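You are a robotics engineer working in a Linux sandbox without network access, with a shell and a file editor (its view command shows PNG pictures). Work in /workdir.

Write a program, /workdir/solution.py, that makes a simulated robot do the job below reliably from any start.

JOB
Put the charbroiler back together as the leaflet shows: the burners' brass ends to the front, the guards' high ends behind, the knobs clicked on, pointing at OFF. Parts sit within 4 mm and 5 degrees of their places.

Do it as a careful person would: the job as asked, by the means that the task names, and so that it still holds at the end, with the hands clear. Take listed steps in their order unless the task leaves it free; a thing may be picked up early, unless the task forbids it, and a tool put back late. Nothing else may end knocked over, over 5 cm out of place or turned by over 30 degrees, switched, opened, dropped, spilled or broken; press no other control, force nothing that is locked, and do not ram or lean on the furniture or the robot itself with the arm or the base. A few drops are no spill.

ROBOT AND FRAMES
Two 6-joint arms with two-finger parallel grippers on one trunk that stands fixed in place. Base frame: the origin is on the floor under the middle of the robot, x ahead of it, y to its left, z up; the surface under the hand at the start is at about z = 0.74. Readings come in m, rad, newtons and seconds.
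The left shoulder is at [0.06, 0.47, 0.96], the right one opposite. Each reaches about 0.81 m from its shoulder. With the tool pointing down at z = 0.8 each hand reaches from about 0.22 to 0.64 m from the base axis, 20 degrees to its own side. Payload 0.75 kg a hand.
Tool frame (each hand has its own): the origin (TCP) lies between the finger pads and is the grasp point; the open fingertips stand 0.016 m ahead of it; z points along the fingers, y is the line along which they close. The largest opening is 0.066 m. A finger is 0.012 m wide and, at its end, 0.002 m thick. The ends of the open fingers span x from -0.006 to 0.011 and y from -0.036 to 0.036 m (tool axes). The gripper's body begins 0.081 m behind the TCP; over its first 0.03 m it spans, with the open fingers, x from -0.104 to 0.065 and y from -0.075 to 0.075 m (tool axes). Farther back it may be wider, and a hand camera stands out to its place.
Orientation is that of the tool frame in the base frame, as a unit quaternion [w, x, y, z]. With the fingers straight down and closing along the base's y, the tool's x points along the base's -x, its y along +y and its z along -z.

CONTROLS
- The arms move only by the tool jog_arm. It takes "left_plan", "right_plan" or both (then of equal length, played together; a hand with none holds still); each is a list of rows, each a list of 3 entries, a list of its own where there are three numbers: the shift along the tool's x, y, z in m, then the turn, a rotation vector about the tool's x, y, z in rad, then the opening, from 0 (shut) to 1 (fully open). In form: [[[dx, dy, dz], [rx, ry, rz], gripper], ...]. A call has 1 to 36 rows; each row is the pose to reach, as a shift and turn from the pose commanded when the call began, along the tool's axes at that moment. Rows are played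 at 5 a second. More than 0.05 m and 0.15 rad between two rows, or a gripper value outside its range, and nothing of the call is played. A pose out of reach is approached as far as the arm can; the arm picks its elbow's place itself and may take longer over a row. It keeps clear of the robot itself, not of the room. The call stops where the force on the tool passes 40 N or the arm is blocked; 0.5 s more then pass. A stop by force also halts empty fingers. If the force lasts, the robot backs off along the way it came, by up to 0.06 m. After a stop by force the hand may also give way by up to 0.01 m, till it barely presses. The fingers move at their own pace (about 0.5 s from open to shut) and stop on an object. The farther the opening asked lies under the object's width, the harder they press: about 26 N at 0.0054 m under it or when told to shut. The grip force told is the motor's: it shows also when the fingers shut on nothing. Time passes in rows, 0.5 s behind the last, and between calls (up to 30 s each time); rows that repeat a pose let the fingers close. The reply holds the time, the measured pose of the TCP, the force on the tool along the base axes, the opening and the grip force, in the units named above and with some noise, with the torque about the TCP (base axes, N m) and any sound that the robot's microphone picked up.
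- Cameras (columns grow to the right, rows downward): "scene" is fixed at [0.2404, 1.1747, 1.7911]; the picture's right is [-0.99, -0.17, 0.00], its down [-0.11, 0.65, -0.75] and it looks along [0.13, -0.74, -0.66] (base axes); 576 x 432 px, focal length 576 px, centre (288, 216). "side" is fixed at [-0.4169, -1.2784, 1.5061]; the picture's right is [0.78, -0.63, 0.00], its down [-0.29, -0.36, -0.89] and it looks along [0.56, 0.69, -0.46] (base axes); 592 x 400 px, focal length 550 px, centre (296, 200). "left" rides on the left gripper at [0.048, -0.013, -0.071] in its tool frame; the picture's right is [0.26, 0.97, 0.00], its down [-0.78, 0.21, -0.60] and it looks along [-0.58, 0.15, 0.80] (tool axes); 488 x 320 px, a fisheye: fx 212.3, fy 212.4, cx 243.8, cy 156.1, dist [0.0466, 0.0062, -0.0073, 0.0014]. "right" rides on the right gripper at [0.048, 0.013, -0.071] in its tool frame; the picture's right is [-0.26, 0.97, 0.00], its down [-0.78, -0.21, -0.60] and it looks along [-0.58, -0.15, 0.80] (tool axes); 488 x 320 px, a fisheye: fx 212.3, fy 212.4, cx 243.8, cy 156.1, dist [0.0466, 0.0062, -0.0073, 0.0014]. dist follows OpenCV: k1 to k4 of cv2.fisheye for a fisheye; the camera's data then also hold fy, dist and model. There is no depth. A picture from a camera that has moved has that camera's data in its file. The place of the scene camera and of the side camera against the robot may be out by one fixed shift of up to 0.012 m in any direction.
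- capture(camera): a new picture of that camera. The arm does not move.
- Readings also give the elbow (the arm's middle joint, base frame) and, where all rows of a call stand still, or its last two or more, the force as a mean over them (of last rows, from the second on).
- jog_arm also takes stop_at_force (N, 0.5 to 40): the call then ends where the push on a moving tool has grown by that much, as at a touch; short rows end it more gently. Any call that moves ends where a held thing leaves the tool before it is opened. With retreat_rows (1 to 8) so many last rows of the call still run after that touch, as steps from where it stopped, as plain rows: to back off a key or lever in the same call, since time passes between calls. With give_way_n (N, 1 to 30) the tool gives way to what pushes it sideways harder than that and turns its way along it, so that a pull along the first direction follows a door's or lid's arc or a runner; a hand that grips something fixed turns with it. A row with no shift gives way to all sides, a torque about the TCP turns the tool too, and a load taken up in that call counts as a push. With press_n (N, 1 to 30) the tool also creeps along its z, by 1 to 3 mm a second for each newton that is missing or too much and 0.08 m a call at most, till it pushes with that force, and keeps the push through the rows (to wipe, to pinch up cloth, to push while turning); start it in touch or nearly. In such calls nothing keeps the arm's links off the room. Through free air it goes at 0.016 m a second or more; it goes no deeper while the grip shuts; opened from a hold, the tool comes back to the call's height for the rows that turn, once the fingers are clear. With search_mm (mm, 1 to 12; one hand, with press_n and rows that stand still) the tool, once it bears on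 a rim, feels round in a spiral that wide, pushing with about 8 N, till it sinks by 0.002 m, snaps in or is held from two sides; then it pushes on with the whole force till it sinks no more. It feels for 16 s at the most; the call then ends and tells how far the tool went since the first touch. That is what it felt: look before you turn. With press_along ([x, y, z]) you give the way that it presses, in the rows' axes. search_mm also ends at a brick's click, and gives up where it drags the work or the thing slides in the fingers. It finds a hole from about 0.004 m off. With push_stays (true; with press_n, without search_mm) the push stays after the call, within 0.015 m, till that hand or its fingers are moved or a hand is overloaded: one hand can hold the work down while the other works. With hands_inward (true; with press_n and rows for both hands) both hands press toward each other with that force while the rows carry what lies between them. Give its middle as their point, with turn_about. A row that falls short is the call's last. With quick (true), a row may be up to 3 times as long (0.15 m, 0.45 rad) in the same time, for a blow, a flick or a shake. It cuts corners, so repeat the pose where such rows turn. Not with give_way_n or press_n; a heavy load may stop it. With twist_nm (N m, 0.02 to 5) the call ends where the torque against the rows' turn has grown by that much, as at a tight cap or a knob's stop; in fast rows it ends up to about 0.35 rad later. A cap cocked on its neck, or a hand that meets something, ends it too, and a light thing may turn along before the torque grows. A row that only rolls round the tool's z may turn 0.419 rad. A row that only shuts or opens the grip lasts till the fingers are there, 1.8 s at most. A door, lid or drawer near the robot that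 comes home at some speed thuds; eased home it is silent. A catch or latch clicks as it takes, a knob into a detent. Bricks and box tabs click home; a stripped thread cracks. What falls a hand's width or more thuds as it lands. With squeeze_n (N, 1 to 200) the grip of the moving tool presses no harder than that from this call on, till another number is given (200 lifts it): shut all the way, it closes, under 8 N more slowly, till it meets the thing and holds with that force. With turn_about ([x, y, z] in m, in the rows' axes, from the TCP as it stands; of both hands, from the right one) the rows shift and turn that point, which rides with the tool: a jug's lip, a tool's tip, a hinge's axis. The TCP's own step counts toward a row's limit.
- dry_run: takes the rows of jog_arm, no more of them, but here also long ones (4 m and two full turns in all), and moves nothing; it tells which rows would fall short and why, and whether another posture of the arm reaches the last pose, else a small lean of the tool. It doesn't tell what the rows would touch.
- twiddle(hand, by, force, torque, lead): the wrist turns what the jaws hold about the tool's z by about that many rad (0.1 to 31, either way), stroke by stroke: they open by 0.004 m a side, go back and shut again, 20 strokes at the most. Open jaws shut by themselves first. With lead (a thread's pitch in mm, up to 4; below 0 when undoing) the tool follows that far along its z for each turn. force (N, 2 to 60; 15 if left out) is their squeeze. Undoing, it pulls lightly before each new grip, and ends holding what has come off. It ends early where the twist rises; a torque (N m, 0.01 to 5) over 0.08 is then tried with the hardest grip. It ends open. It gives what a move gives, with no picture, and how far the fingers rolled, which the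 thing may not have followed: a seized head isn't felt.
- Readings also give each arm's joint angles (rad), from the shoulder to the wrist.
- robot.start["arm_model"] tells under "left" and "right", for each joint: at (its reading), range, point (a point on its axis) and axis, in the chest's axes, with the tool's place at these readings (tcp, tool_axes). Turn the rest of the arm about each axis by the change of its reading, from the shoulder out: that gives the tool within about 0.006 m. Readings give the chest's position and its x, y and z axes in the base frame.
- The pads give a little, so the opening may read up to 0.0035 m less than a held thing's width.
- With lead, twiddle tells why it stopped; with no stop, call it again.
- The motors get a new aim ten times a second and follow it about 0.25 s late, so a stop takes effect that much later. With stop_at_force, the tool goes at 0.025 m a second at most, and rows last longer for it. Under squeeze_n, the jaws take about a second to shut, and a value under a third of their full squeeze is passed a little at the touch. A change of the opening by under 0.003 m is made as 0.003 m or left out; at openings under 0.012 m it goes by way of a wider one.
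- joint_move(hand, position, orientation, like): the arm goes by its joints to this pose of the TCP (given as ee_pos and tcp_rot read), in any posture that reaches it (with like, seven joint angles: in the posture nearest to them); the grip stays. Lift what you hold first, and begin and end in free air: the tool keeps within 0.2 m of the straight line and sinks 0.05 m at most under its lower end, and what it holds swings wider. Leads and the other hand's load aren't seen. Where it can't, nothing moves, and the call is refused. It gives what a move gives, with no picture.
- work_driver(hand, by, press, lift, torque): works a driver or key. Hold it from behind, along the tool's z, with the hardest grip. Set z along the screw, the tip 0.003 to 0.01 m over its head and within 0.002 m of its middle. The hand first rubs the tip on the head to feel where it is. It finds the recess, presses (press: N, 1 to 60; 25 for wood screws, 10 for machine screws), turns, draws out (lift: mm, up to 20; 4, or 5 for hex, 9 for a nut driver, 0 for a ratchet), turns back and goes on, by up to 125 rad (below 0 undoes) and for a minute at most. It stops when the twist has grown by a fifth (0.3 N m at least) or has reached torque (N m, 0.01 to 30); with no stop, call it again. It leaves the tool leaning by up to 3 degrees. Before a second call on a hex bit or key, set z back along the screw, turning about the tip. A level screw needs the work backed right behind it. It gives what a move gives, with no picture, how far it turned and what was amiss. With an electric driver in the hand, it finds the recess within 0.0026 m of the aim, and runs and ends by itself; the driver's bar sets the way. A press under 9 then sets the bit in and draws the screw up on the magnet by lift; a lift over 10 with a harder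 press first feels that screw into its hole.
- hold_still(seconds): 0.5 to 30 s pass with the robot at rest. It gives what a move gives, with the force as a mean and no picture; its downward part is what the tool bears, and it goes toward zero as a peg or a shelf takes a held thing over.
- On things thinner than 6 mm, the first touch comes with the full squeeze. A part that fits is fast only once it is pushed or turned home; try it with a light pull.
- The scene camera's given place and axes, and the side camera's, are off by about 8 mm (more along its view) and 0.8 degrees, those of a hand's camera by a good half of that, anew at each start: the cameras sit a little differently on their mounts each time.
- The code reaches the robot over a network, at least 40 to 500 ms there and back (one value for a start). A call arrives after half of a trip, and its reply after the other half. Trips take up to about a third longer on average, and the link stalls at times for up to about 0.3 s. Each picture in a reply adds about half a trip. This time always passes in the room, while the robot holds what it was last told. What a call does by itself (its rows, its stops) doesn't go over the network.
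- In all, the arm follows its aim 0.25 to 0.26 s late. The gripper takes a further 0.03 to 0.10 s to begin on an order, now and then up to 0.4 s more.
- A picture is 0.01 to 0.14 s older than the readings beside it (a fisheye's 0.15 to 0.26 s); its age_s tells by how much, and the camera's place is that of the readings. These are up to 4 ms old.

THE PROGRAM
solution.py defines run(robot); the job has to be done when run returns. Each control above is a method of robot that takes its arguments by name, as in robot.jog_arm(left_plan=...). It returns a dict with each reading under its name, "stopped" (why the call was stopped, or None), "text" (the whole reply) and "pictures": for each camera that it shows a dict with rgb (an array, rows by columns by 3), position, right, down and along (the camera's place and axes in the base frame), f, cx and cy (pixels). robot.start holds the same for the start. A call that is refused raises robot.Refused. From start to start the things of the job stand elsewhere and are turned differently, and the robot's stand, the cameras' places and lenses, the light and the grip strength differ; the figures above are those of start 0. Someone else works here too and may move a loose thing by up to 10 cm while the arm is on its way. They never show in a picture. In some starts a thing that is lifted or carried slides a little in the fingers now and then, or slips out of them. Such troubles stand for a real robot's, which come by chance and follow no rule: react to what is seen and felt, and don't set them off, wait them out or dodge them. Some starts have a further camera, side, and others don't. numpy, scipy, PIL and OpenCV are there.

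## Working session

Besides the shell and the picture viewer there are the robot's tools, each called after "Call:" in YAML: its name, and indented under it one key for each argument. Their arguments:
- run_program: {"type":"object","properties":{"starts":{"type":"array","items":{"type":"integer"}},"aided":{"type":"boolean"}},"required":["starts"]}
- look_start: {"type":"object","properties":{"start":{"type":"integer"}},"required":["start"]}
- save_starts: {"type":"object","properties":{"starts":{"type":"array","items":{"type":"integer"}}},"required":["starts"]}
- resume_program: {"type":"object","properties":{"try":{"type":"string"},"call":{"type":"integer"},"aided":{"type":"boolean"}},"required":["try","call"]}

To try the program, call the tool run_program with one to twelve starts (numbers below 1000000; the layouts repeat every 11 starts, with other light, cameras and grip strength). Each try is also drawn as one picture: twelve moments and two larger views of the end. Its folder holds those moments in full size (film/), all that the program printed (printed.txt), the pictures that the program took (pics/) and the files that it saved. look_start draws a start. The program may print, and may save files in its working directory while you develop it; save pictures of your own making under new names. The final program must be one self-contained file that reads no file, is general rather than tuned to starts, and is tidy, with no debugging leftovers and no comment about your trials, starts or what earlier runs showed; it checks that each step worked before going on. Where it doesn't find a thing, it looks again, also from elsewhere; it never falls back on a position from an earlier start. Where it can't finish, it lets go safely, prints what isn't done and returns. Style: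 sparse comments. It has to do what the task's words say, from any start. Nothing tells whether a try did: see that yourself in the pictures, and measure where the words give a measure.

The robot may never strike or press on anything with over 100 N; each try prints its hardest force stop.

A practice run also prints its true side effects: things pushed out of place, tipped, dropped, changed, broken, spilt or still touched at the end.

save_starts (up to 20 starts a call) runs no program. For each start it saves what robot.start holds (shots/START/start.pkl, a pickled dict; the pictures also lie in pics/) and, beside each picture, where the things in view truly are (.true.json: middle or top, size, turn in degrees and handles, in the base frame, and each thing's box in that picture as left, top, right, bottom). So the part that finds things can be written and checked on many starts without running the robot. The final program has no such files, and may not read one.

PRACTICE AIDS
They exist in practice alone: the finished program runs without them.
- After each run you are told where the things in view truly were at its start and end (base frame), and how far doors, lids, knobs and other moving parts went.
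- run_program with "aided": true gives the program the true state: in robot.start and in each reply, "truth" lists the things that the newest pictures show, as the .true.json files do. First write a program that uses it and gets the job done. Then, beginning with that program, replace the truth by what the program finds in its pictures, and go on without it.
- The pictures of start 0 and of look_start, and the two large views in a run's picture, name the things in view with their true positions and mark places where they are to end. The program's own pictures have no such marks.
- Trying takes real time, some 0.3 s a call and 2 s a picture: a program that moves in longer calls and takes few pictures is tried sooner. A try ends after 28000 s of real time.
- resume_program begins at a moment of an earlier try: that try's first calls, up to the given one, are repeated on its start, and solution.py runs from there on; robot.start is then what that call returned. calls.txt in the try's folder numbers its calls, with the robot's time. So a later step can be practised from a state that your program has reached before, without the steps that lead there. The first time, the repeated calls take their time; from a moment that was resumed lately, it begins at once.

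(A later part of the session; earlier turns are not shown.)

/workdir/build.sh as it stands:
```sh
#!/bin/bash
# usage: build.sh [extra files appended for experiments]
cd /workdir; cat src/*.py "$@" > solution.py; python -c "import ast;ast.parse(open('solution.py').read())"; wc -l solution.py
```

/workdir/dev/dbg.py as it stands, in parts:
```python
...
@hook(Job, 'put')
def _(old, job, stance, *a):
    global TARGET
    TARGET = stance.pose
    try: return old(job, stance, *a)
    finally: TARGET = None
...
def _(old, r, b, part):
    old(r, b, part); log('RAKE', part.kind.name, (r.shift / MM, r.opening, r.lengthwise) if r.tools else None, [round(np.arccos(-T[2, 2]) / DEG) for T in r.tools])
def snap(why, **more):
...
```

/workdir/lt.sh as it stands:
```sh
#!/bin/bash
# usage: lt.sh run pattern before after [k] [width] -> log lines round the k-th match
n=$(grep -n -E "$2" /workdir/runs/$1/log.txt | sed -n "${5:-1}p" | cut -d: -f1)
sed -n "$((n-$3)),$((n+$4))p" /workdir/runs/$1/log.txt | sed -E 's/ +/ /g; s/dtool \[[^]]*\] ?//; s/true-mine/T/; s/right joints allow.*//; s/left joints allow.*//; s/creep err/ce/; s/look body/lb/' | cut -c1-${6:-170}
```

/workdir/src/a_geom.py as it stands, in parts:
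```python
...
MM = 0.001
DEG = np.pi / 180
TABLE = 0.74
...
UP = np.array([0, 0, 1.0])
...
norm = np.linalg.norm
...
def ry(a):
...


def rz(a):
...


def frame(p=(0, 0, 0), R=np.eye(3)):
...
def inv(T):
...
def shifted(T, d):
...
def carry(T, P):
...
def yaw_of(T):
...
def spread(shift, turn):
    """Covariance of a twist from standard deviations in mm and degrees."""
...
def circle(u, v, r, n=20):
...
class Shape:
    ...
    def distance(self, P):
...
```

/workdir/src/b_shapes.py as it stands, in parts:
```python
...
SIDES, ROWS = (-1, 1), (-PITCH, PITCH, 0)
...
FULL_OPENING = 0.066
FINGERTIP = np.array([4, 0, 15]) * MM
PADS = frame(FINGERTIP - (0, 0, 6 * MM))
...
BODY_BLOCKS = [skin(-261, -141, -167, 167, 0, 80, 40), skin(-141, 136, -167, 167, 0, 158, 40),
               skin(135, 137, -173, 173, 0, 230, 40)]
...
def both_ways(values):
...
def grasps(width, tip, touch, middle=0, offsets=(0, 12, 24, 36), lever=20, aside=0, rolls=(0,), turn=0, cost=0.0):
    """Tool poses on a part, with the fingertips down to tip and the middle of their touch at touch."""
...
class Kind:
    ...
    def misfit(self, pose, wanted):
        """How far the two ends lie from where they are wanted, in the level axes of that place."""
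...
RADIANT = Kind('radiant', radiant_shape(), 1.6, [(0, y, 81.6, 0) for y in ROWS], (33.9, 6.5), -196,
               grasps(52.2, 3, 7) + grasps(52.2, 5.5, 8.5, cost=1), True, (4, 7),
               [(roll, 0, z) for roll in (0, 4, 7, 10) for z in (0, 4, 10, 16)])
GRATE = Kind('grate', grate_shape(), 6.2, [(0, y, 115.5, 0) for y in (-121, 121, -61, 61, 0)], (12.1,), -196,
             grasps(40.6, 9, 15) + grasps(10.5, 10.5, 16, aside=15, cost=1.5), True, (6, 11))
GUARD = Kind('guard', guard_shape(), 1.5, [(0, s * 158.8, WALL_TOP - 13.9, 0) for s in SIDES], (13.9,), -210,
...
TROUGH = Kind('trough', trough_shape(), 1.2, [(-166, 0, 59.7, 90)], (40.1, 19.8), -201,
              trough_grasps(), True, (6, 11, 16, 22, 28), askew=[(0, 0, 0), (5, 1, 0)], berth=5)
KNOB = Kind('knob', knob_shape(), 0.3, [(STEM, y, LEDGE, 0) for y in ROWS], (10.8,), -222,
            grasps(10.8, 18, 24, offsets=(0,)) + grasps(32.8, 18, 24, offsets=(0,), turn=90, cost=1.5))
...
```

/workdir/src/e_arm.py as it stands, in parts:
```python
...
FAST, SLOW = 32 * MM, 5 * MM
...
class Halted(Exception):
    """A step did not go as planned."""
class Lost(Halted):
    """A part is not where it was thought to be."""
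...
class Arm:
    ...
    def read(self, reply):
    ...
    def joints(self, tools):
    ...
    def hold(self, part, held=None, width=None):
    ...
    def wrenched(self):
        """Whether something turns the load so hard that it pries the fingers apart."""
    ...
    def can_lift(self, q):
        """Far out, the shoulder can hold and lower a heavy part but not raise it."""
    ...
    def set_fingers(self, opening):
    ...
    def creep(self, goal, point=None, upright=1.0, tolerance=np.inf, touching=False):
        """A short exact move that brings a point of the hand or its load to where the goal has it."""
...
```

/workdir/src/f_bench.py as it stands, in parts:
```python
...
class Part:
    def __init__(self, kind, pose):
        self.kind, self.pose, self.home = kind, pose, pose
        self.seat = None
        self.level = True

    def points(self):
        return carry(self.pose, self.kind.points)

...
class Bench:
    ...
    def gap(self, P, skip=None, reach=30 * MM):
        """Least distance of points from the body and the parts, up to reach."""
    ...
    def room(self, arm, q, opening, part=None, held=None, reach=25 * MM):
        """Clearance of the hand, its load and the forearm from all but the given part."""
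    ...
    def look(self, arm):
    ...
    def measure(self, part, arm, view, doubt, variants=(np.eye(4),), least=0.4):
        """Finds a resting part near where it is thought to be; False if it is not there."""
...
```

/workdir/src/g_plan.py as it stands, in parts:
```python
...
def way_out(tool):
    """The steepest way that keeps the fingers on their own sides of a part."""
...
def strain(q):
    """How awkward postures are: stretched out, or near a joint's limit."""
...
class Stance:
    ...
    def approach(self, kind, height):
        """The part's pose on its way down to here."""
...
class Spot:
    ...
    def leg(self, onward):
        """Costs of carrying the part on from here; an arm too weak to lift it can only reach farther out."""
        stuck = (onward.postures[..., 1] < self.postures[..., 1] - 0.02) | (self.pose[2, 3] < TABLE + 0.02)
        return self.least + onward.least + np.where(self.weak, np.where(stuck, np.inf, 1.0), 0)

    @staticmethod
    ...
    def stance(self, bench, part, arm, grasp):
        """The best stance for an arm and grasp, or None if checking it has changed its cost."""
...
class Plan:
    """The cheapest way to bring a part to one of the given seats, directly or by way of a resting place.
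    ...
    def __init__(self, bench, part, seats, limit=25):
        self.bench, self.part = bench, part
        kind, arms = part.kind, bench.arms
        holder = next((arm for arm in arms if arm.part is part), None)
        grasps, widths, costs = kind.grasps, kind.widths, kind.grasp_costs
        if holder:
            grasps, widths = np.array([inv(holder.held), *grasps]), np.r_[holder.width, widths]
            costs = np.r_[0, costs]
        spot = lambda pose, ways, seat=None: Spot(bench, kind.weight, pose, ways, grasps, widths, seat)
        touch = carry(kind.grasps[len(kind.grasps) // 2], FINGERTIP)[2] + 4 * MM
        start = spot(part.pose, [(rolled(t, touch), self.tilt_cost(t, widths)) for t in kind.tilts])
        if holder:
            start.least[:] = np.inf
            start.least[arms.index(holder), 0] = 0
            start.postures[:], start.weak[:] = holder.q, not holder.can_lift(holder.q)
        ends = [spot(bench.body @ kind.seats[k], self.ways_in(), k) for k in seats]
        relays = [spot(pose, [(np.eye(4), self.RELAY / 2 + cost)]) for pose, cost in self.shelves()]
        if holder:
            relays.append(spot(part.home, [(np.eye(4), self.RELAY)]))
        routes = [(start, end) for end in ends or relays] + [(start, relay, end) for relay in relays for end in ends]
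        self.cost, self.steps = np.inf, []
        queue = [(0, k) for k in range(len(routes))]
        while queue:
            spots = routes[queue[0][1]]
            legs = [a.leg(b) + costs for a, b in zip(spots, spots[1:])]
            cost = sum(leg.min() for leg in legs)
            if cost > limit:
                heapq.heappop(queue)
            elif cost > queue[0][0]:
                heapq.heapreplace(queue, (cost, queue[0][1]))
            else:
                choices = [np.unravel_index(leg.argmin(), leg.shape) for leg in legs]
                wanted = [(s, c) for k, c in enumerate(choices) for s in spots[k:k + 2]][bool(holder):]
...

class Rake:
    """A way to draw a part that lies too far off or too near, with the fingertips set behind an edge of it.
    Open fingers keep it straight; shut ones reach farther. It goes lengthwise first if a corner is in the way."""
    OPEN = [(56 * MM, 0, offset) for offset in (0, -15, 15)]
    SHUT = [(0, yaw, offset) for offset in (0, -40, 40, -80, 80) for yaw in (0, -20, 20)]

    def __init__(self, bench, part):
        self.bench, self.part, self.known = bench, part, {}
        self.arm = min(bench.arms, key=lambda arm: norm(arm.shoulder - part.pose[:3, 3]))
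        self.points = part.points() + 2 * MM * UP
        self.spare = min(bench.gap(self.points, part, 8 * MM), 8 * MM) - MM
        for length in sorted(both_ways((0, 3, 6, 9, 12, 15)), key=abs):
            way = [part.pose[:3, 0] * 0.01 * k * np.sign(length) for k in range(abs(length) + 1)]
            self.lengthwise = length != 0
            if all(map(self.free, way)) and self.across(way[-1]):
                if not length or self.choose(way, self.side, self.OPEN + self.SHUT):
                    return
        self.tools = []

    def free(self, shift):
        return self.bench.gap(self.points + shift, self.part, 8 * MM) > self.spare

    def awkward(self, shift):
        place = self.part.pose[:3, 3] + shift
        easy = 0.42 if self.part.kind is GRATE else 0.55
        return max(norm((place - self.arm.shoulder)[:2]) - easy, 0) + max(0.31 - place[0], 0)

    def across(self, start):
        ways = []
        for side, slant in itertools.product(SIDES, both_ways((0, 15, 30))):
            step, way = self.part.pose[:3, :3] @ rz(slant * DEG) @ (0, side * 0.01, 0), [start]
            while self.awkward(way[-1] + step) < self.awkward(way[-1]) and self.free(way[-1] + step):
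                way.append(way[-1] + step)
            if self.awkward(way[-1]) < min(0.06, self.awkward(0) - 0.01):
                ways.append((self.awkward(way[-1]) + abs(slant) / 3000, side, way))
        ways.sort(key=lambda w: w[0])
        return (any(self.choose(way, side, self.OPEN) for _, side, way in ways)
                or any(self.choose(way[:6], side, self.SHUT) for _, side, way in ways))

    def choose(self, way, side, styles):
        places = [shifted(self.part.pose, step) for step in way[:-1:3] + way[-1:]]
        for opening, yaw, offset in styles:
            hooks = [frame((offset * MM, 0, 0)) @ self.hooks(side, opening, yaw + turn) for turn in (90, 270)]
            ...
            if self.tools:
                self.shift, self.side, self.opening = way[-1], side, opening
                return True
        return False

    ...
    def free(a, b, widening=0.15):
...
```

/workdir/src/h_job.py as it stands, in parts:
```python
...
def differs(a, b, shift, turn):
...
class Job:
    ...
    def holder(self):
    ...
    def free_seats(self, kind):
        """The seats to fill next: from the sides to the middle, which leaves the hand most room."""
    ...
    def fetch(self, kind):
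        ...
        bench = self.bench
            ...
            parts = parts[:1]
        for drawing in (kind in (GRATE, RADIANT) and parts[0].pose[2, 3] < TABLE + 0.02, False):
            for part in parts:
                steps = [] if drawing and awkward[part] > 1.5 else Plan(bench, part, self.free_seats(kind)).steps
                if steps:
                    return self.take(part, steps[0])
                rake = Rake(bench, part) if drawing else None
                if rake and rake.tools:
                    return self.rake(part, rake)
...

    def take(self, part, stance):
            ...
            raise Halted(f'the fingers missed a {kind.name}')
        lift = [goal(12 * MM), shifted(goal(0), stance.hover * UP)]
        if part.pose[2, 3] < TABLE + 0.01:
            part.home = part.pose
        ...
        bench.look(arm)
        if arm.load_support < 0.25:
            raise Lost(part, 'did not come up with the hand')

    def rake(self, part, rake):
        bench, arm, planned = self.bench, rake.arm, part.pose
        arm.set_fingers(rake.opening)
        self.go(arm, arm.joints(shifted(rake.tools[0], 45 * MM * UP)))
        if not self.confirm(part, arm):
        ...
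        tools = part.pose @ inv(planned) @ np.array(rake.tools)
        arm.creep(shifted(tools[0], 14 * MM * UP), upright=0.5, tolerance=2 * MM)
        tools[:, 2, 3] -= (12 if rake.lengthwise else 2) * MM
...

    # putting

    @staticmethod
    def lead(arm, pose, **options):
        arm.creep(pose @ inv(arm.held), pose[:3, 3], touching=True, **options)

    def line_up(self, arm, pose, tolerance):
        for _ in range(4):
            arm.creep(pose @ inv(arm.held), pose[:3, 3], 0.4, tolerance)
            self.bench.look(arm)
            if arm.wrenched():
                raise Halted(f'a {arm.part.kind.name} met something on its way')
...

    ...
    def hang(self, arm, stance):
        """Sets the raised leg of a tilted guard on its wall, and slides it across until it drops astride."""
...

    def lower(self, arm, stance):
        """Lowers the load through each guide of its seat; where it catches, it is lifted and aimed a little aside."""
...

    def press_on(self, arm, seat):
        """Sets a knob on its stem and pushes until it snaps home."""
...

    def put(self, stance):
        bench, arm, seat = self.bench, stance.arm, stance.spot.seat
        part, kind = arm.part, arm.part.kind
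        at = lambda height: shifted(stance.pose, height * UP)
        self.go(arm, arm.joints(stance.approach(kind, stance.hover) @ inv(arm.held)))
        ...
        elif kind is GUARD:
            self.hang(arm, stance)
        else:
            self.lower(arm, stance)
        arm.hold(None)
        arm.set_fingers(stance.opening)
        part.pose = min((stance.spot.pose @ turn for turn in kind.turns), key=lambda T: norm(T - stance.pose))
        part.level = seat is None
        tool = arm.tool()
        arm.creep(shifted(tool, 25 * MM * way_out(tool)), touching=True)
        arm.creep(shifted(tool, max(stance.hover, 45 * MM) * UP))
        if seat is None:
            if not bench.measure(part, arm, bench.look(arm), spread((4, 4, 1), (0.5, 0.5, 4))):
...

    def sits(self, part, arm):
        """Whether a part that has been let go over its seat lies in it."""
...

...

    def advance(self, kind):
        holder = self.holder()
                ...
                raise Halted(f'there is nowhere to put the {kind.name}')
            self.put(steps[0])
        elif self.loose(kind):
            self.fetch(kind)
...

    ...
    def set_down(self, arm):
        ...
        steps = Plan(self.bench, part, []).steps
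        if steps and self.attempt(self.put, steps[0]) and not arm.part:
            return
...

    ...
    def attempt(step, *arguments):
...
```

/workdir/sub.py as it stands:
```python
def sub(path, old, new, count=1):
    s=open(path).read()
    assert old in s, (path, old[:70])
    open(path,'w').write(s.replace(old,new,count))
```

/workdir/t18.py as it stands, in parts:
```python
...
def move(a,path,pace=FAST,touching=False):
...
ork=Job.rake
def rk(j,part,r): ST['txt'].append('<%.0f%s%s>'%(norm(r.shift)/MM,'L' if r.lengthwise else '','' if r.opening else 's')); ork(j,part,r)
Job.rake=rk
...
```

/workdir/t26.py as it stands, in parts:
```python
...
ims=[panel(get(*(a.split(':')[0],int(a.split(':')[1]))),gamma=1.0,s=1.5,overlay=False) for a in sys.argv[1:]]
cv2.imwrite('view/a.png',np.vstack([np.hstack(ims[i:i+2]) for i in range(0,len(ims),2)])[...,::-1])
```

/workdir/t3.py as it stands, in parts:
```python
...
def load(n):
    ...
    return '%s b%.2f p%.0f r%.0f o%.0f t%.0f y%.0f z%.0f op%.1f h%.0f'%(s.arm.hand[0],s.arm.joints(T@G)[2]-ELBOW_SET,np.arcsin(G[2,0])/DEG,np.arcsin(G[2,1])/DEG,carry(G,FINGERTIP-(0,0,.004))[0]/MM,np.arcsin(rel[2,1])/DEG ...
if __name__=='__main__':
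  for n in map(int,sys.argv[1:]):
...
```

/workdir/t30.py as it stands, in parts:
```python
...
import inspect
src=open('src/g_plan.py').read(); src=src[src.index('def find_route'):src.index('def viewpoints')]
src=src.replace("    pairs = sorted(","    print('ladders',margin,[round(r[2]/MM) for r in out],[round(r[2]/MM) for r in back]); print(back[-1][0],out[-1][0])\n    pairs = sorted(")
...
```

```bash
cd /workdir && python3 - <<'E'
from sub import sub
sub('src/b_shapes.py',"grasps(40.6, 9, 15) + grasps(10.5, 10.5, 16, aside=15, cost=1.5), True, (6, 11))",
"grasps(40.6, 9, 15, offsets=(0, 10), lever=8) + grasps(10.5, 10.5, 16, offsets=(0, 6), lever=4, aside=15, cost=2),\n             True, (6, 11))")
sub('src/h_job.py','''    def lower(self, arm, stance):''','''    def tuck(self, arm, stance):
        """Lowers a grate's back end first and slides it to its wall, so that the front end clears the other."""
        seat = stance.spot.pose
        outward = np.sign(GRATE.seats[stance.spot.seat][1, 3])
        at = lambda back, aside, up, tilt=0: seat @ frame(np.array([back, aside, up]) * MM, ry(tilt * DEG)) @ inv(seat) @ stance.pose
        for aside in np.array([0, 2, -2]) - 3 * outward:
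            self.line_up(arm, at(-4, aside, 22, 3), 1.2 * MM)
            for pose in (at(-4, aside, 10, 3), at(5.5, aside, 9, 3), at(4, aside, 2.5)):
                self.lead(arm, pose)
            self.bench.look(arm)
            if GRATE.misfit(arm.part.pose, stance.pose)[:, 2].max() < 6.5 * MM:
                self.lead(arm, at(1, 0.6 * outward, 3), upright=0.4, tolerance=0.8 * MM)
                return self.lead(arm, at(0.5, 0.6 * outward, -0.5))
        raise Halted('a grate keeps catching on its seat')

    def lower(self, arm, stance):''')
sub('src/h_job.py','''            self.hang(arm, stance)
        else:''','''            self.hang(arm, stance)
        elif kind is GRATE:
            self.tuck(arm, stance)
        else:''')
sub('src/h_job.py','''        if arm.load_support < 0.25:
            raise Lost(part, 'did not come up with the hand')
''','''        if arm.load_support < 0.25:
            raise Lost(part, 'did not come up with the hand')
        if kind is GRATE and differs(arm.held, arm.taken, 8, 7):
            arm.creep(gripped, touching=True)
            self.let_go(arm, stance)
            raise Lost(part, 'was not taken by its middle')
''')
sub('src/h_job.py','''        lift = [goal(12 * MM), shifted(goal(0), stance.hover * UP)]
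''','''        gripped, lift = goal(0), [goal(12 * MM), shifted(goal(0), stance.hover * UP)]
''')
sub('src/h_job.py','''        arm.hold(None)
        arm.set_fingers(stance.opening)
        part.pose = min((stance.spot.pose @ turn for turn in kind.turns), key=lambda T: norm(T - stance.pose))
        part.level = seat is None
        tool = arm.tool()
        arm.creep(shifted(tool, 25 * MM * way_out(tool)), touching=True)
        arm.creep(shifted(tool, max(stance.hover, 45 * MM) * UP))
''','''        arm.hold(None)
        part.pose = min((stance.spot.pose @ turn for turn in kind.turns), key=lambda T: norm(T - stance.pose))
        part.level = seat is None
        self.let_go(arm, stance)
''')
sub('src/h_job.py','''    def sits(self, part, arm):''','''    @staticmethod
    def let_go(arm, stance):
        arm.hold(None)
        arm.set_fingers(stance.opening)
        tool = arm.tool()
        arm.creep(shifted(tool, 25 * MM * way_out(tool)), touching=True)
        arm.creep(shifted(tool, max(stance.hover, 45 * MM) * UP))

    def sits(self, part, arm):''')
E
./lt.sh 025_start28 "TROUBLE a burner keeps" 42 3 1 150 | grep -v " ce " | tail -32
```

```text
 67 lb n299 s0.66 | load s0.47/3 d[ 0. -0. -0.2 -0. -0.2 0. ] | x-0.0 y-0.4,-0.3 z35.9,36.3 T [ 1.6 -0.5 -0.4] yaw -0.0
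 69 lb n205 s0.72 | load s0.49/3 d[-0.3 -0. 0.5 -2.5 -4.4 1.6] | x2.5 y3.9,-1.7 z18.3,33.8 T [ 1.1 -0.2 -0.3] yaw 0.6
 71 lb n282 s0.68 | load s0.45/3 d[ 0.1 0. -0.3 -0.5 -0.1 0.2] | x-2.1 y1.8,1.5 z37.2,38.3 T [ 0.8 -1.2 -0. ] yaw 0.1
 73 lb n247 s0.69 | load s0.43/3 d[-0.2 -0.2 0. -0.6 3.1 0.4] | x-1.4 y0.1,2.9 z31.7,23.4 T [ 0.4 -0.2 0.2] yaw 0.2
 76 lb n338 s0.67 | load s0.41/3 d[-0.2 0.2 0.6 0.2 -0.1 -0.3] | x0.5 y-1.4,-0.7 z36.0,37.4 T [ 0.1 -0.8 -0. ] yaw 0.8
 78 lb n237 s0.66 | load s0.43/3 d[-0.1 -0. 0.1 0.2 -0. -0. ] | x0.0 y-2.3,-2.4 z24.4,24.1 T [ 0.5 -0.5 0.5] yaw 0.0
 81 lb n159 s0.69 | load s0.41/3 d[ 0.1 -0.1 -0.3 0.1 0. 0.1] | x-0.5 y-0.9,-2.1 z14.4,12.9 T [ 0. -0.3 0. ] yaw 0.4
 83 lb n166 s0.69 | load s0.42/3 d[ 0.1 -0. -0.1 0.1 0. -0.1] | x1.9 y-2.2,-4.3 z10.9,12.8 T [-0.2 -0.6 -0.2] yaw 0.6
 87 lb n163 s0.71 | load s0.45/3 d[ 0.6 0. -0.7 -0.9 0.3 0.3] | x-1.3 y0.8,2.3 z16.0,14.4 T [ 0.8 -0.1 -0.5] yaw 0.6
 89 lb n167 s0.72 | load s0.43/3 d[-0.1 -0. 0.1 0.4 -0.2 -0.2] | x0.0 y2.2,1.5 z14.3,13.7 T [ 1.5 0.3 -0.3] yaw 0.2
 91 lb n172 s0.69 | load s0.43/3 d[ 0.1 -0. -0.2 -0.1 0. 0.1] | x1.0 y2.8,0.7 z13.9,14.4 T [ 0.6 -0.5 -0.5] yaw 0.6
 96 lb n174 s0.74 | load s0.45/3 d[-0.3 0.1 0.4 0.2 -0.1 -0.1] | x0.5 y0.0,-0.9 z13.0,14.7 T [ 1.2 -0.4 -0.2] yaw 0.3
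 101 lb n181 s0.70 | load s0.44/3 d[-0.1 -0. 0. -0.2 -0. 0.1] | x0.9 y-0.1,-1.1 z12.7,15.6 T [ 0.8 -0.2 -0.5] yaw 0.3
 106 lb n179 s0.67 | load s0.44/3 d[ 0.2 -0. -0.2 -0.4 0.1 0.3] | x0.1 y-0.4,-1.5 z13.4,15.3 T [ 0.5 -0.8 -0.6] yaw 0.3
 108 lb n176 s0.68 | load s0.44/3 d[-0.4 0.1 0.6 0.6 -0.2 -0.3] | x0.8 y-0.5,-1.7 z12.8,15.1 T [-0.1 -0.8 -0.2] yaw 0.3
 110 lb n187 s0.69 | load s0.44/3 d[ 0.3 -0. -0.3 0. 0.2 -0.1] | x1.6 y-2.4,-2.7 z12.8,16.4 T [ 0.2 -0.4 0.1] yaw 0.1
 115 lb n168 s0.70 | load s0.43/3 d[-0.2 -0.1 0.1 0. -0.2 0.1] | x-1.3 y-1.0,-1.4 z12.7,14.4 T [ 1. -0.7 0.1] yaw 0.1
 120 lb n167 s0.73 | load s0.42/3 d[-0. -0. 0. 0. -0.1 0. ] | x-1.2 y-0.3,-2.0 z12.3,14.7 T [ 0.9 -0.7 0.2] yaw 0.5
 125 lb n175 s0.71 | load s0.43/3 d[-0. 0.1 0.2 0.3 -0. -0.3] | x-0.9 y-1.5,-1.0 z12.7,14.9 T [ 0.6 -0.8 -0.1] yaw 0.9
 130 lb n160 s0.70 | load s0.44/3 d[ 0.2 0. 0. -0.3 -0.4 0.2] | x1.3 y1.2,1.8 z13.6,14.3 T [ 0.3 -0.2 -0.3] yaw 0.8
 132 lb n170 s0.70 | load s0.45/3 d[-0.2 -0.1 0.2 0.2 -0. 0.1] | x2.2 y0.6,0.8 z11.3,13.9 T [-0.5 -0.5 0.1] yaw 0.9
 132 TROUBLE a burner keeps catching on its seat
 133 PLAN burner [528. 66. 837.] cost 4.9 0.2s seat 1 l p-29 r16 o1 w24 t0 z17 op5.0 h29
 135 lb n306 s0.70 | load s0.46/3 d[ 0.7 0.2 -0.4 -0.9 -2. 0.3] | x3.0 y4.5,7.9 z11.0,15.9 T [ 0.8 -0.7 0.3] yaw 0.0
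```

```bash
cd /workdir && python3 - <<'E'
from sub import sub
s=open('src/h_job.py').read()
a=s.index('    def tuck(self'); b=s.index('    def press_on(')
s=s[:a]+'''    def caught(self, arm, pose):
        self.bench.look(arm)
        return arm.part.kind.misfit(arm.part.pose, pose)[:, 2].max() > 4 * MM or arm.wrenched()

    def tuck(self, arm, stance, gate):
        """Lowers the back end past its guide first and slides it to the wall, so that the front end clears its own."""
        seat, kind = stance.spot.pose, arm.part.kind
        inward = -np.sign(kind.seats[stance.spot.seat][1, 3]) * (kind is GRATE)
        for aside in np.array([0, 2, -2]) + 3 * inward:
            poses = [seat @ frame(np.array([back, aside, up]) * MM + gate * UP, ry(tilt * DEG)) @ inv(seat) @ stance.pose
                     for back, up, tilt in ((-4, 10, 3), (-4, -1.5, 3), (5.5, -2.5, 3), (4, -9.5, 0))]
            self.line_up(arm, poses[0], 1.5 * MM)
            for pose in poses[1:]:
                self.lead(arm, pose)
            if not self.caught(arm, poses[-1]):
                return
        raise Halted(f'a {kind.name} keeps catching at an end')

    def thread(self, arm, stance, gate):
        """Lowers the load between two cheeks. Where it catches, it is rubbed sideways, then tried anew."""
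        kind, held, along = arm.part.kind, arm.held, 0
        for _ in range(3):
            at = lambda height, aside=0: shifted(stance.approach(kind, height), stance.pose[:3, :3] @ (along, aside, 0))
            depth = gate - 8 * MM if gate > 10 * MM else -MM
            self.line_up(arm, at(gate + 4 * MM), 0.8 * MM)
            self.lead(arm, at(depth))
            if not self.caught(arm, at(depth)):
                return
            misfit = kind.misfit(arm.part.pose, at(depth))
            toward = -np.sign(misfit[misfit[:, 2].argmax(), 1])
            for aside in (3.5 * MM * toward, -3.5 * MM * toward, 0):
                self.lead(arm, at(depth, aside))
            if not self.caught(arm, at(depth)):
                return
            if differs(arm.held, held, 8, 10):
                break
            along += np.clip(0.3 * (misfit[0, 2] - misfit[1, 2]), -2 * MM, 2 * MM) * (kind is TROUGH)
        raise Halted(f'a {kind.name} keeps catching at a side')

    def lower(self, arm, stance):
        """Lowers the load through each guide of its seat."""
        kind = arm.part.kind
        raised = carry(stance.pose, kind.shape.corners)[:, 2].min() - stance.spot.pose[2, 3]
        for k, gate in enumerate(kind.gates - raised):
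            if k == 0 and kind is not TROUGH:
                self.tuck(arm, stance, gate)
            elif gate > MM:
                self.thread(arm, stance, gate)
            else:
                return self.line_up(arm, stance.pose, 0.8 * MM)
        if kind is GRATE:
            self.lead(arm, shifted(stance.pose, 3 * MM * UP), upright=0.4, tolerance=0.8 * MM)
        self.lead(arm, stance.pose)

'''+s[b:]
open('src/h_job.py','w').write(s)
sub('src/h_job.py','''        elif kind is GRATE:
            self.tuck(arm, stance)
''','')
sub('src/b_shapes.py',"for y in (-121, 121, -61, 61, 0)]","for y in (-121.5, 121.5, -61.2, 61.2, 0)]")
# spoilt grasps, soft stuck cost
sub('src/f_bench.py',"""        self.level = True

""","""        self.level = True
        self.spoilt = []

""")
sub('src/g_plan.py','''        """Costs of carrying the part on from here; an arm too weak to lift it can only reach farther out."""
        stuck = (onward.postures[..., 1] < self.postures[..., 1] - 0.02) | (self.pose[2, 3] < TABLE + 0.02)
        return self.least + onward.least + np.where(self.weak, np.where(stuck, np.inf, 1.0), 0)
''','''        """Costs of carrying the part on from here. An arm too weak to lift it can only reach farther out,
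        and has little height for turning it round."""
        change = onward.postures - self.postures
        rise = np.maximum(-change[..., 1], 0)
        stuck = (rise > 0.07) | (self.pose[2, 3] < TABLE + 0.02)
        toil = np.where(stuck, np.inf, 1 + (rise / 0.025) ** 2 + 5 * (np.abs(change[..., 5]) > 2.8))
        return self.least + onward.least + np.where(self.weak, toil, 0)
''')
sub('src/g_plan.py','''        spot = lambda pose, ways, seat=None''','''        shunned = np.zeros((len(arms), len(grasps)))
        for arm, grasp in part.spoilt:
            shunned[arms.index(arm)] += 3 * (norm((grasps - grasp)[:, :3] / (0.5, 0.5, 0.5, 20 * MM), axis=(1, 2)) < 1)
        spot = lambda pose, ways, seat=None''')
sub('src/g_plan.py','''            legs = [a.leg(b) + costs for a, b in zip(spots, spots[1:])]
''','''            legs = [a.leg(b) + costs + shunned * (not (holder and b.seat is None)) for a, b in zip(spots, spots[1:])]
''')
sub('src/h_job.py','''                    return self.take(part, steps[0])
''','''                    return self.carry_out(self.take, part, steps[0])
''')
sub('src/h_job.py','''            self.put(steps[0])
''','''            self.carry_out(self.put, holder.part, steps[0])
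''')
sub('src/h_job.py','''    def put(self, stance):
        bench, arm, seat = self.bench, stance.arm, stance.spot.seat
        part, kind = arm.part, arm.part.kind
''','''    def put(self, part, stance):
        bench, arm, seat, kind = self.bench, stance.arm, stance.spot.seat, part.kind
''')
sub('src/h_job.py',"self.attempt(self.put, steps[0])","self.attempt(self.put, part, steps[0])")
sub('src/h_job.py','''    def advance(self, kind):''','''    @staticmethod
    def carry_out(step, part, stance):
        """A grasp with which a step fails is shunned in later plans."""
        try:
            step(part, stance)
        except Halted:
            part.spoilt.append((stance.arm, stance.grasp))
            raise

    def advance(self, kind):''')
sub('dev/dbg.py','''def _(old, job, stance, *a):
    global TARGET
    TARGET = stance.pose
    try: return old(job, stance, *a)''','''def _(old, job, part, stance):
    global TARGET
    TARGET = stance.pose
    try: return old(job, part, stance)''')
E
./build.sh; (OMP_NUM_THREADS=1 K="grate" python3 t18.py 2 3 4 5 6 7 > o1.txt 2>&1 & OMP_NUM_THREADS=1 K="grate" python3 t18.py 8 9 10 11 12 > o2.txt 2>&1; wait); cat o1.txt o2.txt | cut -c1-220
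```

```text
1971 solution.py
2 gr3 gr7R gr4 grinf <40> gr1 grinf <140> gr7R gr4 <260> gr5 | route 26 9s max 1.4 plan 3s max 0.4
3 gr3 gr6R gr3 gr0 grinf <130> gr4R gr2 <90Ls> <300> gr1 | route 26 8s max 1.5 plan 3s max 0.4
a grate keeps catching at an end
  NO ROUTE right grate [ 0.565 -0.161  0.928] [ 0.395 -0.076  0.895] 0.6s
a grate keeps catching at an end
  NO ROUTE right grate [ 0.565 -0.161  0.928] [ 0.395 -0.076  0.895] 0.6s
cannot reach
cannot reach
cannot reach
cannot reach
cannot reach
4 gr2 gr2 gr2 gr9R gr6 gr3 grinf <150> gr8 gr12 FAIL | route 29 13s max 1.5 plan 4s max 0.3
5 gr3 gr5R gr2 gr1 grinf <110> gr4R gr0 <240> gr4R gr2 | route 28 9s max 1.5 plan 3s max 0.4
6 grinf <50> gr2 gr6R gr3 gr0 grinf <150Ls> gr5R gr2 grinf <90Ls> grinf <170> gr5R gr2 | route 29 9s max 1.2 plan 9s max 5.4
a grate keeps catching at an end
  NO ROUTE right grate [ 0.58  -0.223  0.93 ] [ 0.402 -0.109  0.897] 1.1s
a grate keeps catching at an end
  NO ROUTE right grate [ 0.58  -0.223  0.93 ] [ 0.402 -0.109  0.897] 1.1s
a grate keeps catching at an end
  NO ROUTE right grate [ 0.572 -0.223  0.928] [ 0.394 -0.111  0.895] 0.7s
a grate keeps catching at an end
  NO ROUTE right grate [ 0.572 -0.223  0.928] [ 0.394 -0.111  0.895] 0.8s
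cannot reach
cannot reach
cannot reach
7 gr2 gr2 gr2 gr2 gr3 gr8 gr13 gr14 FAIL | route 25 19s max 1.9 plan 4s max 0.4
8 gr4 gr6R gr3 gr3 <210> gr4R gr1 <350> gr7R gr4 | route 28 9s max 1.4 plan 4s max 0.6
no grate can be taken
no grate can be taken
no grate can be taken
no grate can be taken
no grate can be taken
no grate can be taken
no grate can be taken
9 gr2 gr5R gr2 gr1 grinf <120> gr3R gr0 grinf grinf grinf grinf grinf grinf grinf grinf grinf grinf grinf grinf grinf grinf FAIL | route 20 8s max 1.6 plan 3s max 0.4
10 gr8R gr2 gr6R gr3 gr0 grinf <100> gr4R gr1 <30Ls> <200> gr2 | route 28 9s max 1.4 plan 5s max 1.5
a grate keeps catching at an end
  NO ROUTE right grate [ 0.539 -0.195  0.927] [ 0.351 -0.046  0.895] 0.7s
11 gr2 gr4 gr0 gr0 grinf <150> gr1 <60L> <310> gr0 | route 22 11s max 1.5 plan 2s max 0.4
12 gr2 gr7R gr4 grinf <40> grinf gr0 grinf <60> gr2 <230> gr1 | route 22 7s max 1.3 plan 2s max 0.4
```

```bash
cd /workdir && python3 - <<'E'
from sub import sub
s=open('src/h_job.py').read()
a=s.index('    def caught(self'); b=s.index('    def press_on(')
s=s[:a]+'''    def caught(self, arm, stance, gate):
        self.bench.look(arm)
        return arm.part.kind.misfit(arm.part.pose, stance.pose)[:, 2].max() > gate - 3.5 * MM or arm.wrenched()

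    def tuck(self, arm, stance, gate):
        """Lowers the back end past its guide first and slides it to the wall, so that the front end clears its own.
        An arm too weak to undo a tilt lets the part swing in the fingers instead."""
        seat, kind, tilt = stance.spot.pose, arm.part.kind, 2.5 * DEG * arm.can_lift(arm.q)
        inward = -np.sign(kind.seats[stance.spot.seat][1, 3]) * (kind is GRATE)
        for aside in np.array([0, 2, -2]) + 2.5 * inward:
            poses = [seat @ frame(np.array([back, aside, up]) * MM + gate * UP, ry(pitch)) @ inv(seat) @ stance.pose
                     for back, up, pitch in ((-4, 9, tilt), (-4, -5, tilt), (5.5, -5, tilt), (4, -9.5, 0))]
            self.line_up(arm, poses[0], 1.5 * MM)
            for pose in poses[1:]:
                self.lead(arm, pose)
            if not self.caught(arm, stance, gate):
                return
        raise Halted(f'a {kind.name} keeps catching at an end')

    def thread(self, arm, stance, gate):
        """Lowers the load between two cheeks. Where it catches, it is rubbed sideways, then tried anew."""
        kind, held, along = arm.part.kind, arm.held, 0
        at = lambda height, aside=0: shifted(stance.approach(kind, height), stance.pose[:3, :3] @ (along, aside, 0))
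        depth = max(gate - 9 * MM, -MM)
        for _ in range(3):
            self.line_up(arm, at(gate + 4 * MM), 0.8 * MM)
            self.lead(arm, at(depth))
            if gate < 4 * MM or not self.caught(arm, stance, gate):
                return
            misfit = kind.misfit(arm.part.pose, at(depth))
            toward = -np.sign(misfit[misfit[:, 2].argmax(), 1])
            for aside in (3.5 * MM * toward, -3.5 * MM * toward, 0):
                self.lead(arm, at(depth, aside))
            if not self.caught(arm, stance, gate):
                return
            if differs(arm.held, held, 8, 10):
                break
            along += np.clip(0.3 * (misfit[0, 2] - misfit[1, 2]), -2 * MM, 2 * MM) * (kind is TROUGH)
        raise Halted(f'a {kind.name} keeps catching at a side')

    def lower(self, arm, stance):
        """Lowers the load through each guide of its seat."""
        kind, home = arm.part.kind, stance.pose
        raised = carry(home, kind.shape.corners)[:, 2].min() - stance.spot.pose[2, 3]
        for k, gate in enumerate(kind.gates - raised):
            if k == 0 and kind is not TROUGH:
                self.tuck(arm, stance, gate)
            elif gate > MM:
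                self.thread(arm, stance, gate)
            else:
                return self.line_up(arm, home, 0.8 * MM)
        if kind is GRATE:
            home = shifted(home, 2 * MM * stance.spot.back)
            self.lead(arm, shifted(home, 3 * MM * UP), upright=0.4, tolerance=0.8 * MM)
        self.lead(arm, home)

'''+s[b:]
open('src/h_job.py','w').write(s)
sub('src/h_job.py','''        arm.hold(None)
        part.pose = min(''','''        self.let_go(arm, stance)
        part.pose = min(''')
sub('src/h_job.py','''        part.level = seat is None
        self.let_go(arm, stance)
''','''        part.level = seat is None
''')
E
cat > t31.py <<'E'
# draws an offline layout from above
exec(open('t3.py').read().split("if __name__")[0])
def draw(B,name='view/a.png',extra=()):
    S=700; im=np.full((int(.95*S),int(1.8*S),3),255,np.uint8); px=lambda P:np.c_[(0.9-P[:,1])*S,(0.95-P[:,0])*S].astype(np.int32)
    for P in BODY_BLOCKS: cv2.polylines(im,[cv2.convexHull(px(carry(B.body,P)))],True,(0,0,0))
    for p in B.parts:
        c=cv2.convexHull(px(p.points())); cv2.polylines(im,[c],True,(0,0,200)); cv2.putText(im,p.kind.name[:3],tuple(map(int,px(p.pose[None,:3,3])[0]-(12,0))),0,.4,(0,0,0))
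    for a in B.arms:
        for r in (.42,.55,.7): cv2.circle(im,tuple(map(int,px(a.shoulder[None])[0])),int(r*S),(200,200,200))
    cv2.line(im,(0,int((.95-.172)*S)),(2000,int((.95-.172)*S)),(0,150,0))
    cv2.imwrite(name,im)
if __name__=='__main__':
    B=load(int(sys.argv[1])); draw(B); print(B.far,B.wide)
    for p in B.parts:
        if p.kind.name in os.environ.get('K',''): print(p.kind.name,p.pose[:2,3].round(3),round(yaw_of(p.pose)/DEG))
E
./build.sh; K=grate python3 t31.py 9
```

```text
1972 solution.py
{-1: np.float64(0.8850731426953405), 1: np.float64(0.7138117828630783)} 0.8
grate [ 0.283 -0.359] 91
grate [ 0.374 -0.336] 85
grate [ 0.762 -0.388] 2
grate [ 0.476 -0.316] 93
grate [ 0.57 -0.34] 90
```

View /workdir/view/a.png

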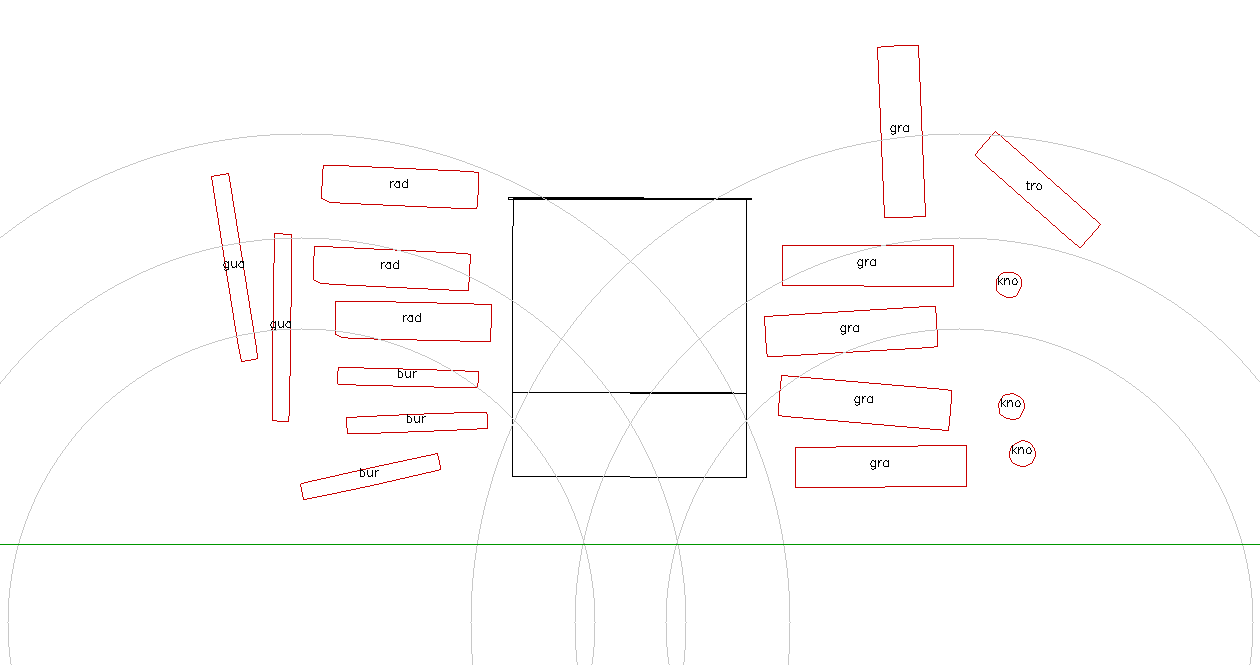

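```bash
cd /workdir && python3 - <<'E'
from sub import sub
s=open('src/g_plan.py').read()
a=s.index('class Rake:'); b=s.index('    def free(self, shift)')
s=s[:a]+'''class Rake:
    """A way to draw a part that lies too far off or too near. Lengthwise it is gripped, if the hand reaches so far.
    Sideways the fingertips are set behind an edge of it: open ones keep it straight, shut ones reach farther."""
    OPEN = [(56 * MM, 0, offset) for offset in (0, -15, 15)]
    SHUT = [(0, yaw, offset) for offset in (0, -40, 40, -80, 80) for yaw in (0, -20, 20)]

    def __init__(self, bench, part):
        self.bench, self.part, self.known = bench, part, {}
        self.arm = min(bench.arms, key=lambda arm: norm(arm.shoulder - part.pose[:3, 3]))
        self.points = part.points() + 2 * MM * UP
        self.spare = min(bench.gap(self.points, part, 8 * MM), 8 * MM) - MM
        edged, self.press = part.kind in (GRATE, RADIANT), 2 * MM
        if edged and self.across(np.zeros(3)):
            return
        for length in sorted(both_ways(range(3, 37, 3)), key=abs):
            way = [part.pose[:3, 0] * 0.01 * k * np.sign(length) for k in range(abs(length) + 1)]
            near = self.awkward(way[-1]) < min(0.02, self.awkward(0) - 0.01)
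            if all(map(self.free, way)) and (near or edged and self.across(way[-1])):
                self.press = 12 * MM
                if self.tow(way) or edged and any(self.choose(way, side, self.OPEN + self.SHUT) for side in SIDES):
                    return
        self.tools = []

    def places(self, way):
        return [shifted(self.part.pose, step) for step in way[:-1:3] + way[-1:]]

    def tow(self, way):
        kind, places = self.part.kind, self.places(way)
        plain = kind.grasps[(kind.widths == kind.widths[0]) & (np.abs(kind.grasps[:, 2, 1]) < 0.01)]
        holds = np.vstack([frame((offset * MM, 0, 0)) @ plain for offset in both_ways((0, 30, 60, 85))])
        pads = (holds @ PADS)[:, :3, 3]
        on_part = np.max([kind.shape.distance(pads + (x * MM, 0, 0)) for x in (-25, 25)], 0) < kind.widths[0] / 2 + 2 * MM
        costs = np.where(on_part, sum(strain(self.arm.joints(place @ holds)) for place in places), np.inf)
        self.shift, self.opening = way[-1], min(kind.widths[0] + 12 * MM, FULL_OPENING)
        for k in np.argsort(costs + (pads[:, 0] / 0.1) ** 2)[:40]:
            self.tools = [place @ holds[k] for place in places]
            rooms = (self.bench.room(self.arm, q, self.opening, self.part, reach=2 * MM) for q in self.arm.joints(np.array(self.tools)))
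            if costs[k] < np.inf and all(room > 1.5 * MM for room in rooms):
                self.press = 0
                return True
        return False

'''+s[b:]
open('src/g_plan.py','w').write(s)
sub('src/g_plan.py','''        places = [shifted(self.part.pose, step) for step in way[:-1:3] + way[-1:]]
        for opening''','''        places = self.places(way)
        for opening''')
sub('src/g_plan.py',"self.shift, self.side, self.opening = way[-1], side, opening","self.shift, self.opening = way[-1], opening")
s=open('src/h_job.py').read()
a=s.index('        arm.creep(shifted(tools[0], 14 * MM * UP)'); b=s.index('    # putting')
s=s[:a]+'''        above = part.pose[2, 3] + part.kind.shape.high[2] - carry(tools[0], FINGERTIP)[2] + 9 * MM
        arm.creep(shifted(tools[0], max(above, 14 * MM) * UP), upright=0.5, tolerance=2 * MM)
        tools[:, 2, 3] -= rake.press
        arm.creep(tools[0], touching=True)
        if not rake.press:
            arm.set_fingers(0)
        arm.move(arm.joints(tools[1:]), SLOW, touching=True)
        arm.set_fingers(rake.opening)
        part.pose = shifted(part.pose, rake.shift)
        arm.creep(shifted(tools[-1], 55 * MM * UP))
        lags = [frame(-share * rake.shift @ part.pose[:3, :3], rz(a * DEG)) for share in (0, 0.2, 0.4, 0.6) for a in (0, -20, 20)]
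        if not bench.measure(part, arm, bench.look(arm), spread((12, 10, 1), (0.5, 0.5, 7)), lags, 0.47):
            raise Lost(part, 'did not follow the fingers')

'''+s[b:]
open('src/h_job.py','w').write(s)
sub('src/h_job.py','''        for drawing in (kind in (GRATE, RADIANT) and parts[0].pose[2, 3] < TABLE + 0.02, False):
            for part in parts:
                steps = [] if drawing and awkward[part] > 1.5 else Plan(bench, part, self.free_seats(kind)).steps
                if steps:
                    return self.carry_out(self.take, part, steps[0])
                rake = Rake(bench, part) if drawing else None
''','''        for limit in (1.5 if kind in (GRATE, RADIANT) else 6, np.inf):
            for part in parts:
                drawing = limit < np.inf and part.pose[2, 3] < TABLE + 0.02 and kind is not KNOB
                steps = [] if drawing and awkward[part] > limit else Plan(bench, part, self.free_seats(kind)).steps
                if steps:
                    return self.carry_out(self.take, part, steps[0])
                rake = Rake(bench, part) if drawing else None
''')
sub('t18.py',"'L' if r.lengthwise else ''","{0:'T',2:'',12:'L'}[round(r.press/MM)]")
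sub('dev/dbg.py',"(r.shift / MM, r.opening, r.lengthwise)","((r.shift / MM).round(), r.opening, r.press)")
E
./build.sh; (OMP_NUM_THREADS=1 python3 t18.py 2 3 4 5 6 7 > o1.txt 2>&1 & OMP_NUM_THREADS=1 python3 t18.py 8 9 10 11 12 > o2.txt 2>&1; wait); cat o1.txt o2.txt | cut -c1-260
```

```text
2001 solution.py
2 bu10R bu6 bu11 bu6R bu3 ra3 ra5R ra2 <90> ra6R ra3 gr3 gr7R gr4 grinf <40> gr1 grinf <140> gr7R gr4 <260> gr5 gu1 gu4R gu1 tr1 kn0 kn0 kn3R kn0 | route 85 25s max 1.6 plan 22s max 2.0
3 bu5 bu6R bu3 bu5R bu1 ra2 ra4R ra1 <120> ra3 gr3 gr6R gr3 gr0 grinf <130> gr4R gr2 <90Ls> <300> gr1 gu1 gu3R gu1 tr1 kn0 kn0 kn2 | route 80 24s max 1.4 plan 17s max 2.7
4 bu7R bu3 bu12R bu9 bu4R bu1 ra4R ra1 ra8 <110> ra4R ra1 gr2 gr9R gr6 gr3 grinf <150> gr8 <30Ls> <50s> <280> gr1 gu3 gu4R gu1 tr1 kn0 kn0 kn0 | route 84 28s max 2.7 plan 19s max 2.9
5 bu2 bu9R bu6 bu1 ra1 ra5R ra2 <70> ra1 gr3 gr5R gr2 gr1 grinf <110> gr4R gr0 <240> gr4R gr2 gu1 gu3R gu1 tr3 kn0 kn1 kn3 | route 76 27s max 2.2 plan 17s max 2.0
6 bu5 bu6R bu3 bu2 ra2 ra4R ra1 ra3 grinf <50> gr2 gr6R gr3 gr0 grinf <150T> gr5R gr2 grinf <90T> grinf <170> gr5R gr2 gu2 gu3R gu1 tr1 kn0 kn0 kn3R kn0 | route 81 24s max 1.2 plan 20s max 5.0
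7 bu6R bu2 bu6R bu3 bu4R bu1 ra4R ra1 ra7R ra3 <160> ra4R ra0 gr2 gr8 gr0 grinf <150> gr1 <250> gr1 gu4R gu1 gu5 tr1 kn0 kn0 kn0 | route 83 22s max 1.3 plan 15s max 1.3
8 bu4 bu14R bu12 bu3 ra2 ra6R ra3 <120> ra2 gr4 gr6R gr3 gr3 <210> gr4R gr1 <350> gr7R gr4 gu1 gu4R gu1 tr1 kn0 kn0 kn3 | route 79 29s max 2.1 plan 18s max 1.8
9 bu2 bu10R bu7 bu1 ra1 ra5R ra2 <100> ra1 gr2 gr5R gr2 gr1 grinf <120> gr3R gr0 grinf <180T> gr8R gr2 gu1 gu3R gu1 tr1 kn0 kn1 kn3R kn0 | route 81 33s max 2.9 plan 22s max 2.4
10 bu4 bu7R bu3 bu4 ra2 ra4R ra1 <100> ra3 gr8R gr2 gr6R gr3 gr0 grinf <100> gr4R gr1 <30T> <200> gr2 gu2 gu3R gu1 tr1 kn0 kn0 kn3R kn0 | route 81 24s max 1.4 plan 18s max 2.1
11 bu4R bu1 bu5R bu1 bu4R bu0 ra4R ra1 ra5R ra2 ra5R ra0 gr2 gr4 gr0 grinf <150> gr1 <60L> <310> gr0 gu3 gu4R gu0 tr1 kn0 kn0 kn0 | route 81 27s max 1.6 plan 18s max 1.8
12 bu4R bu2 bu6R bu4 bu4R bu1 ra3 ra4R ra1 <100> ra3R ra1 gr2 gr7R gr4 grinf <40> grinf gr0 grinf <60> gr2 <230> gr1 gu3 gu3R gu0 tr1 kn0 kn0 kn1 | route 82 22s max 1.3 plan 19s max 1.7
```

```bash
cd /workdir
./build.sh dev/dbg.py
```

```text
2152 solution.py
```

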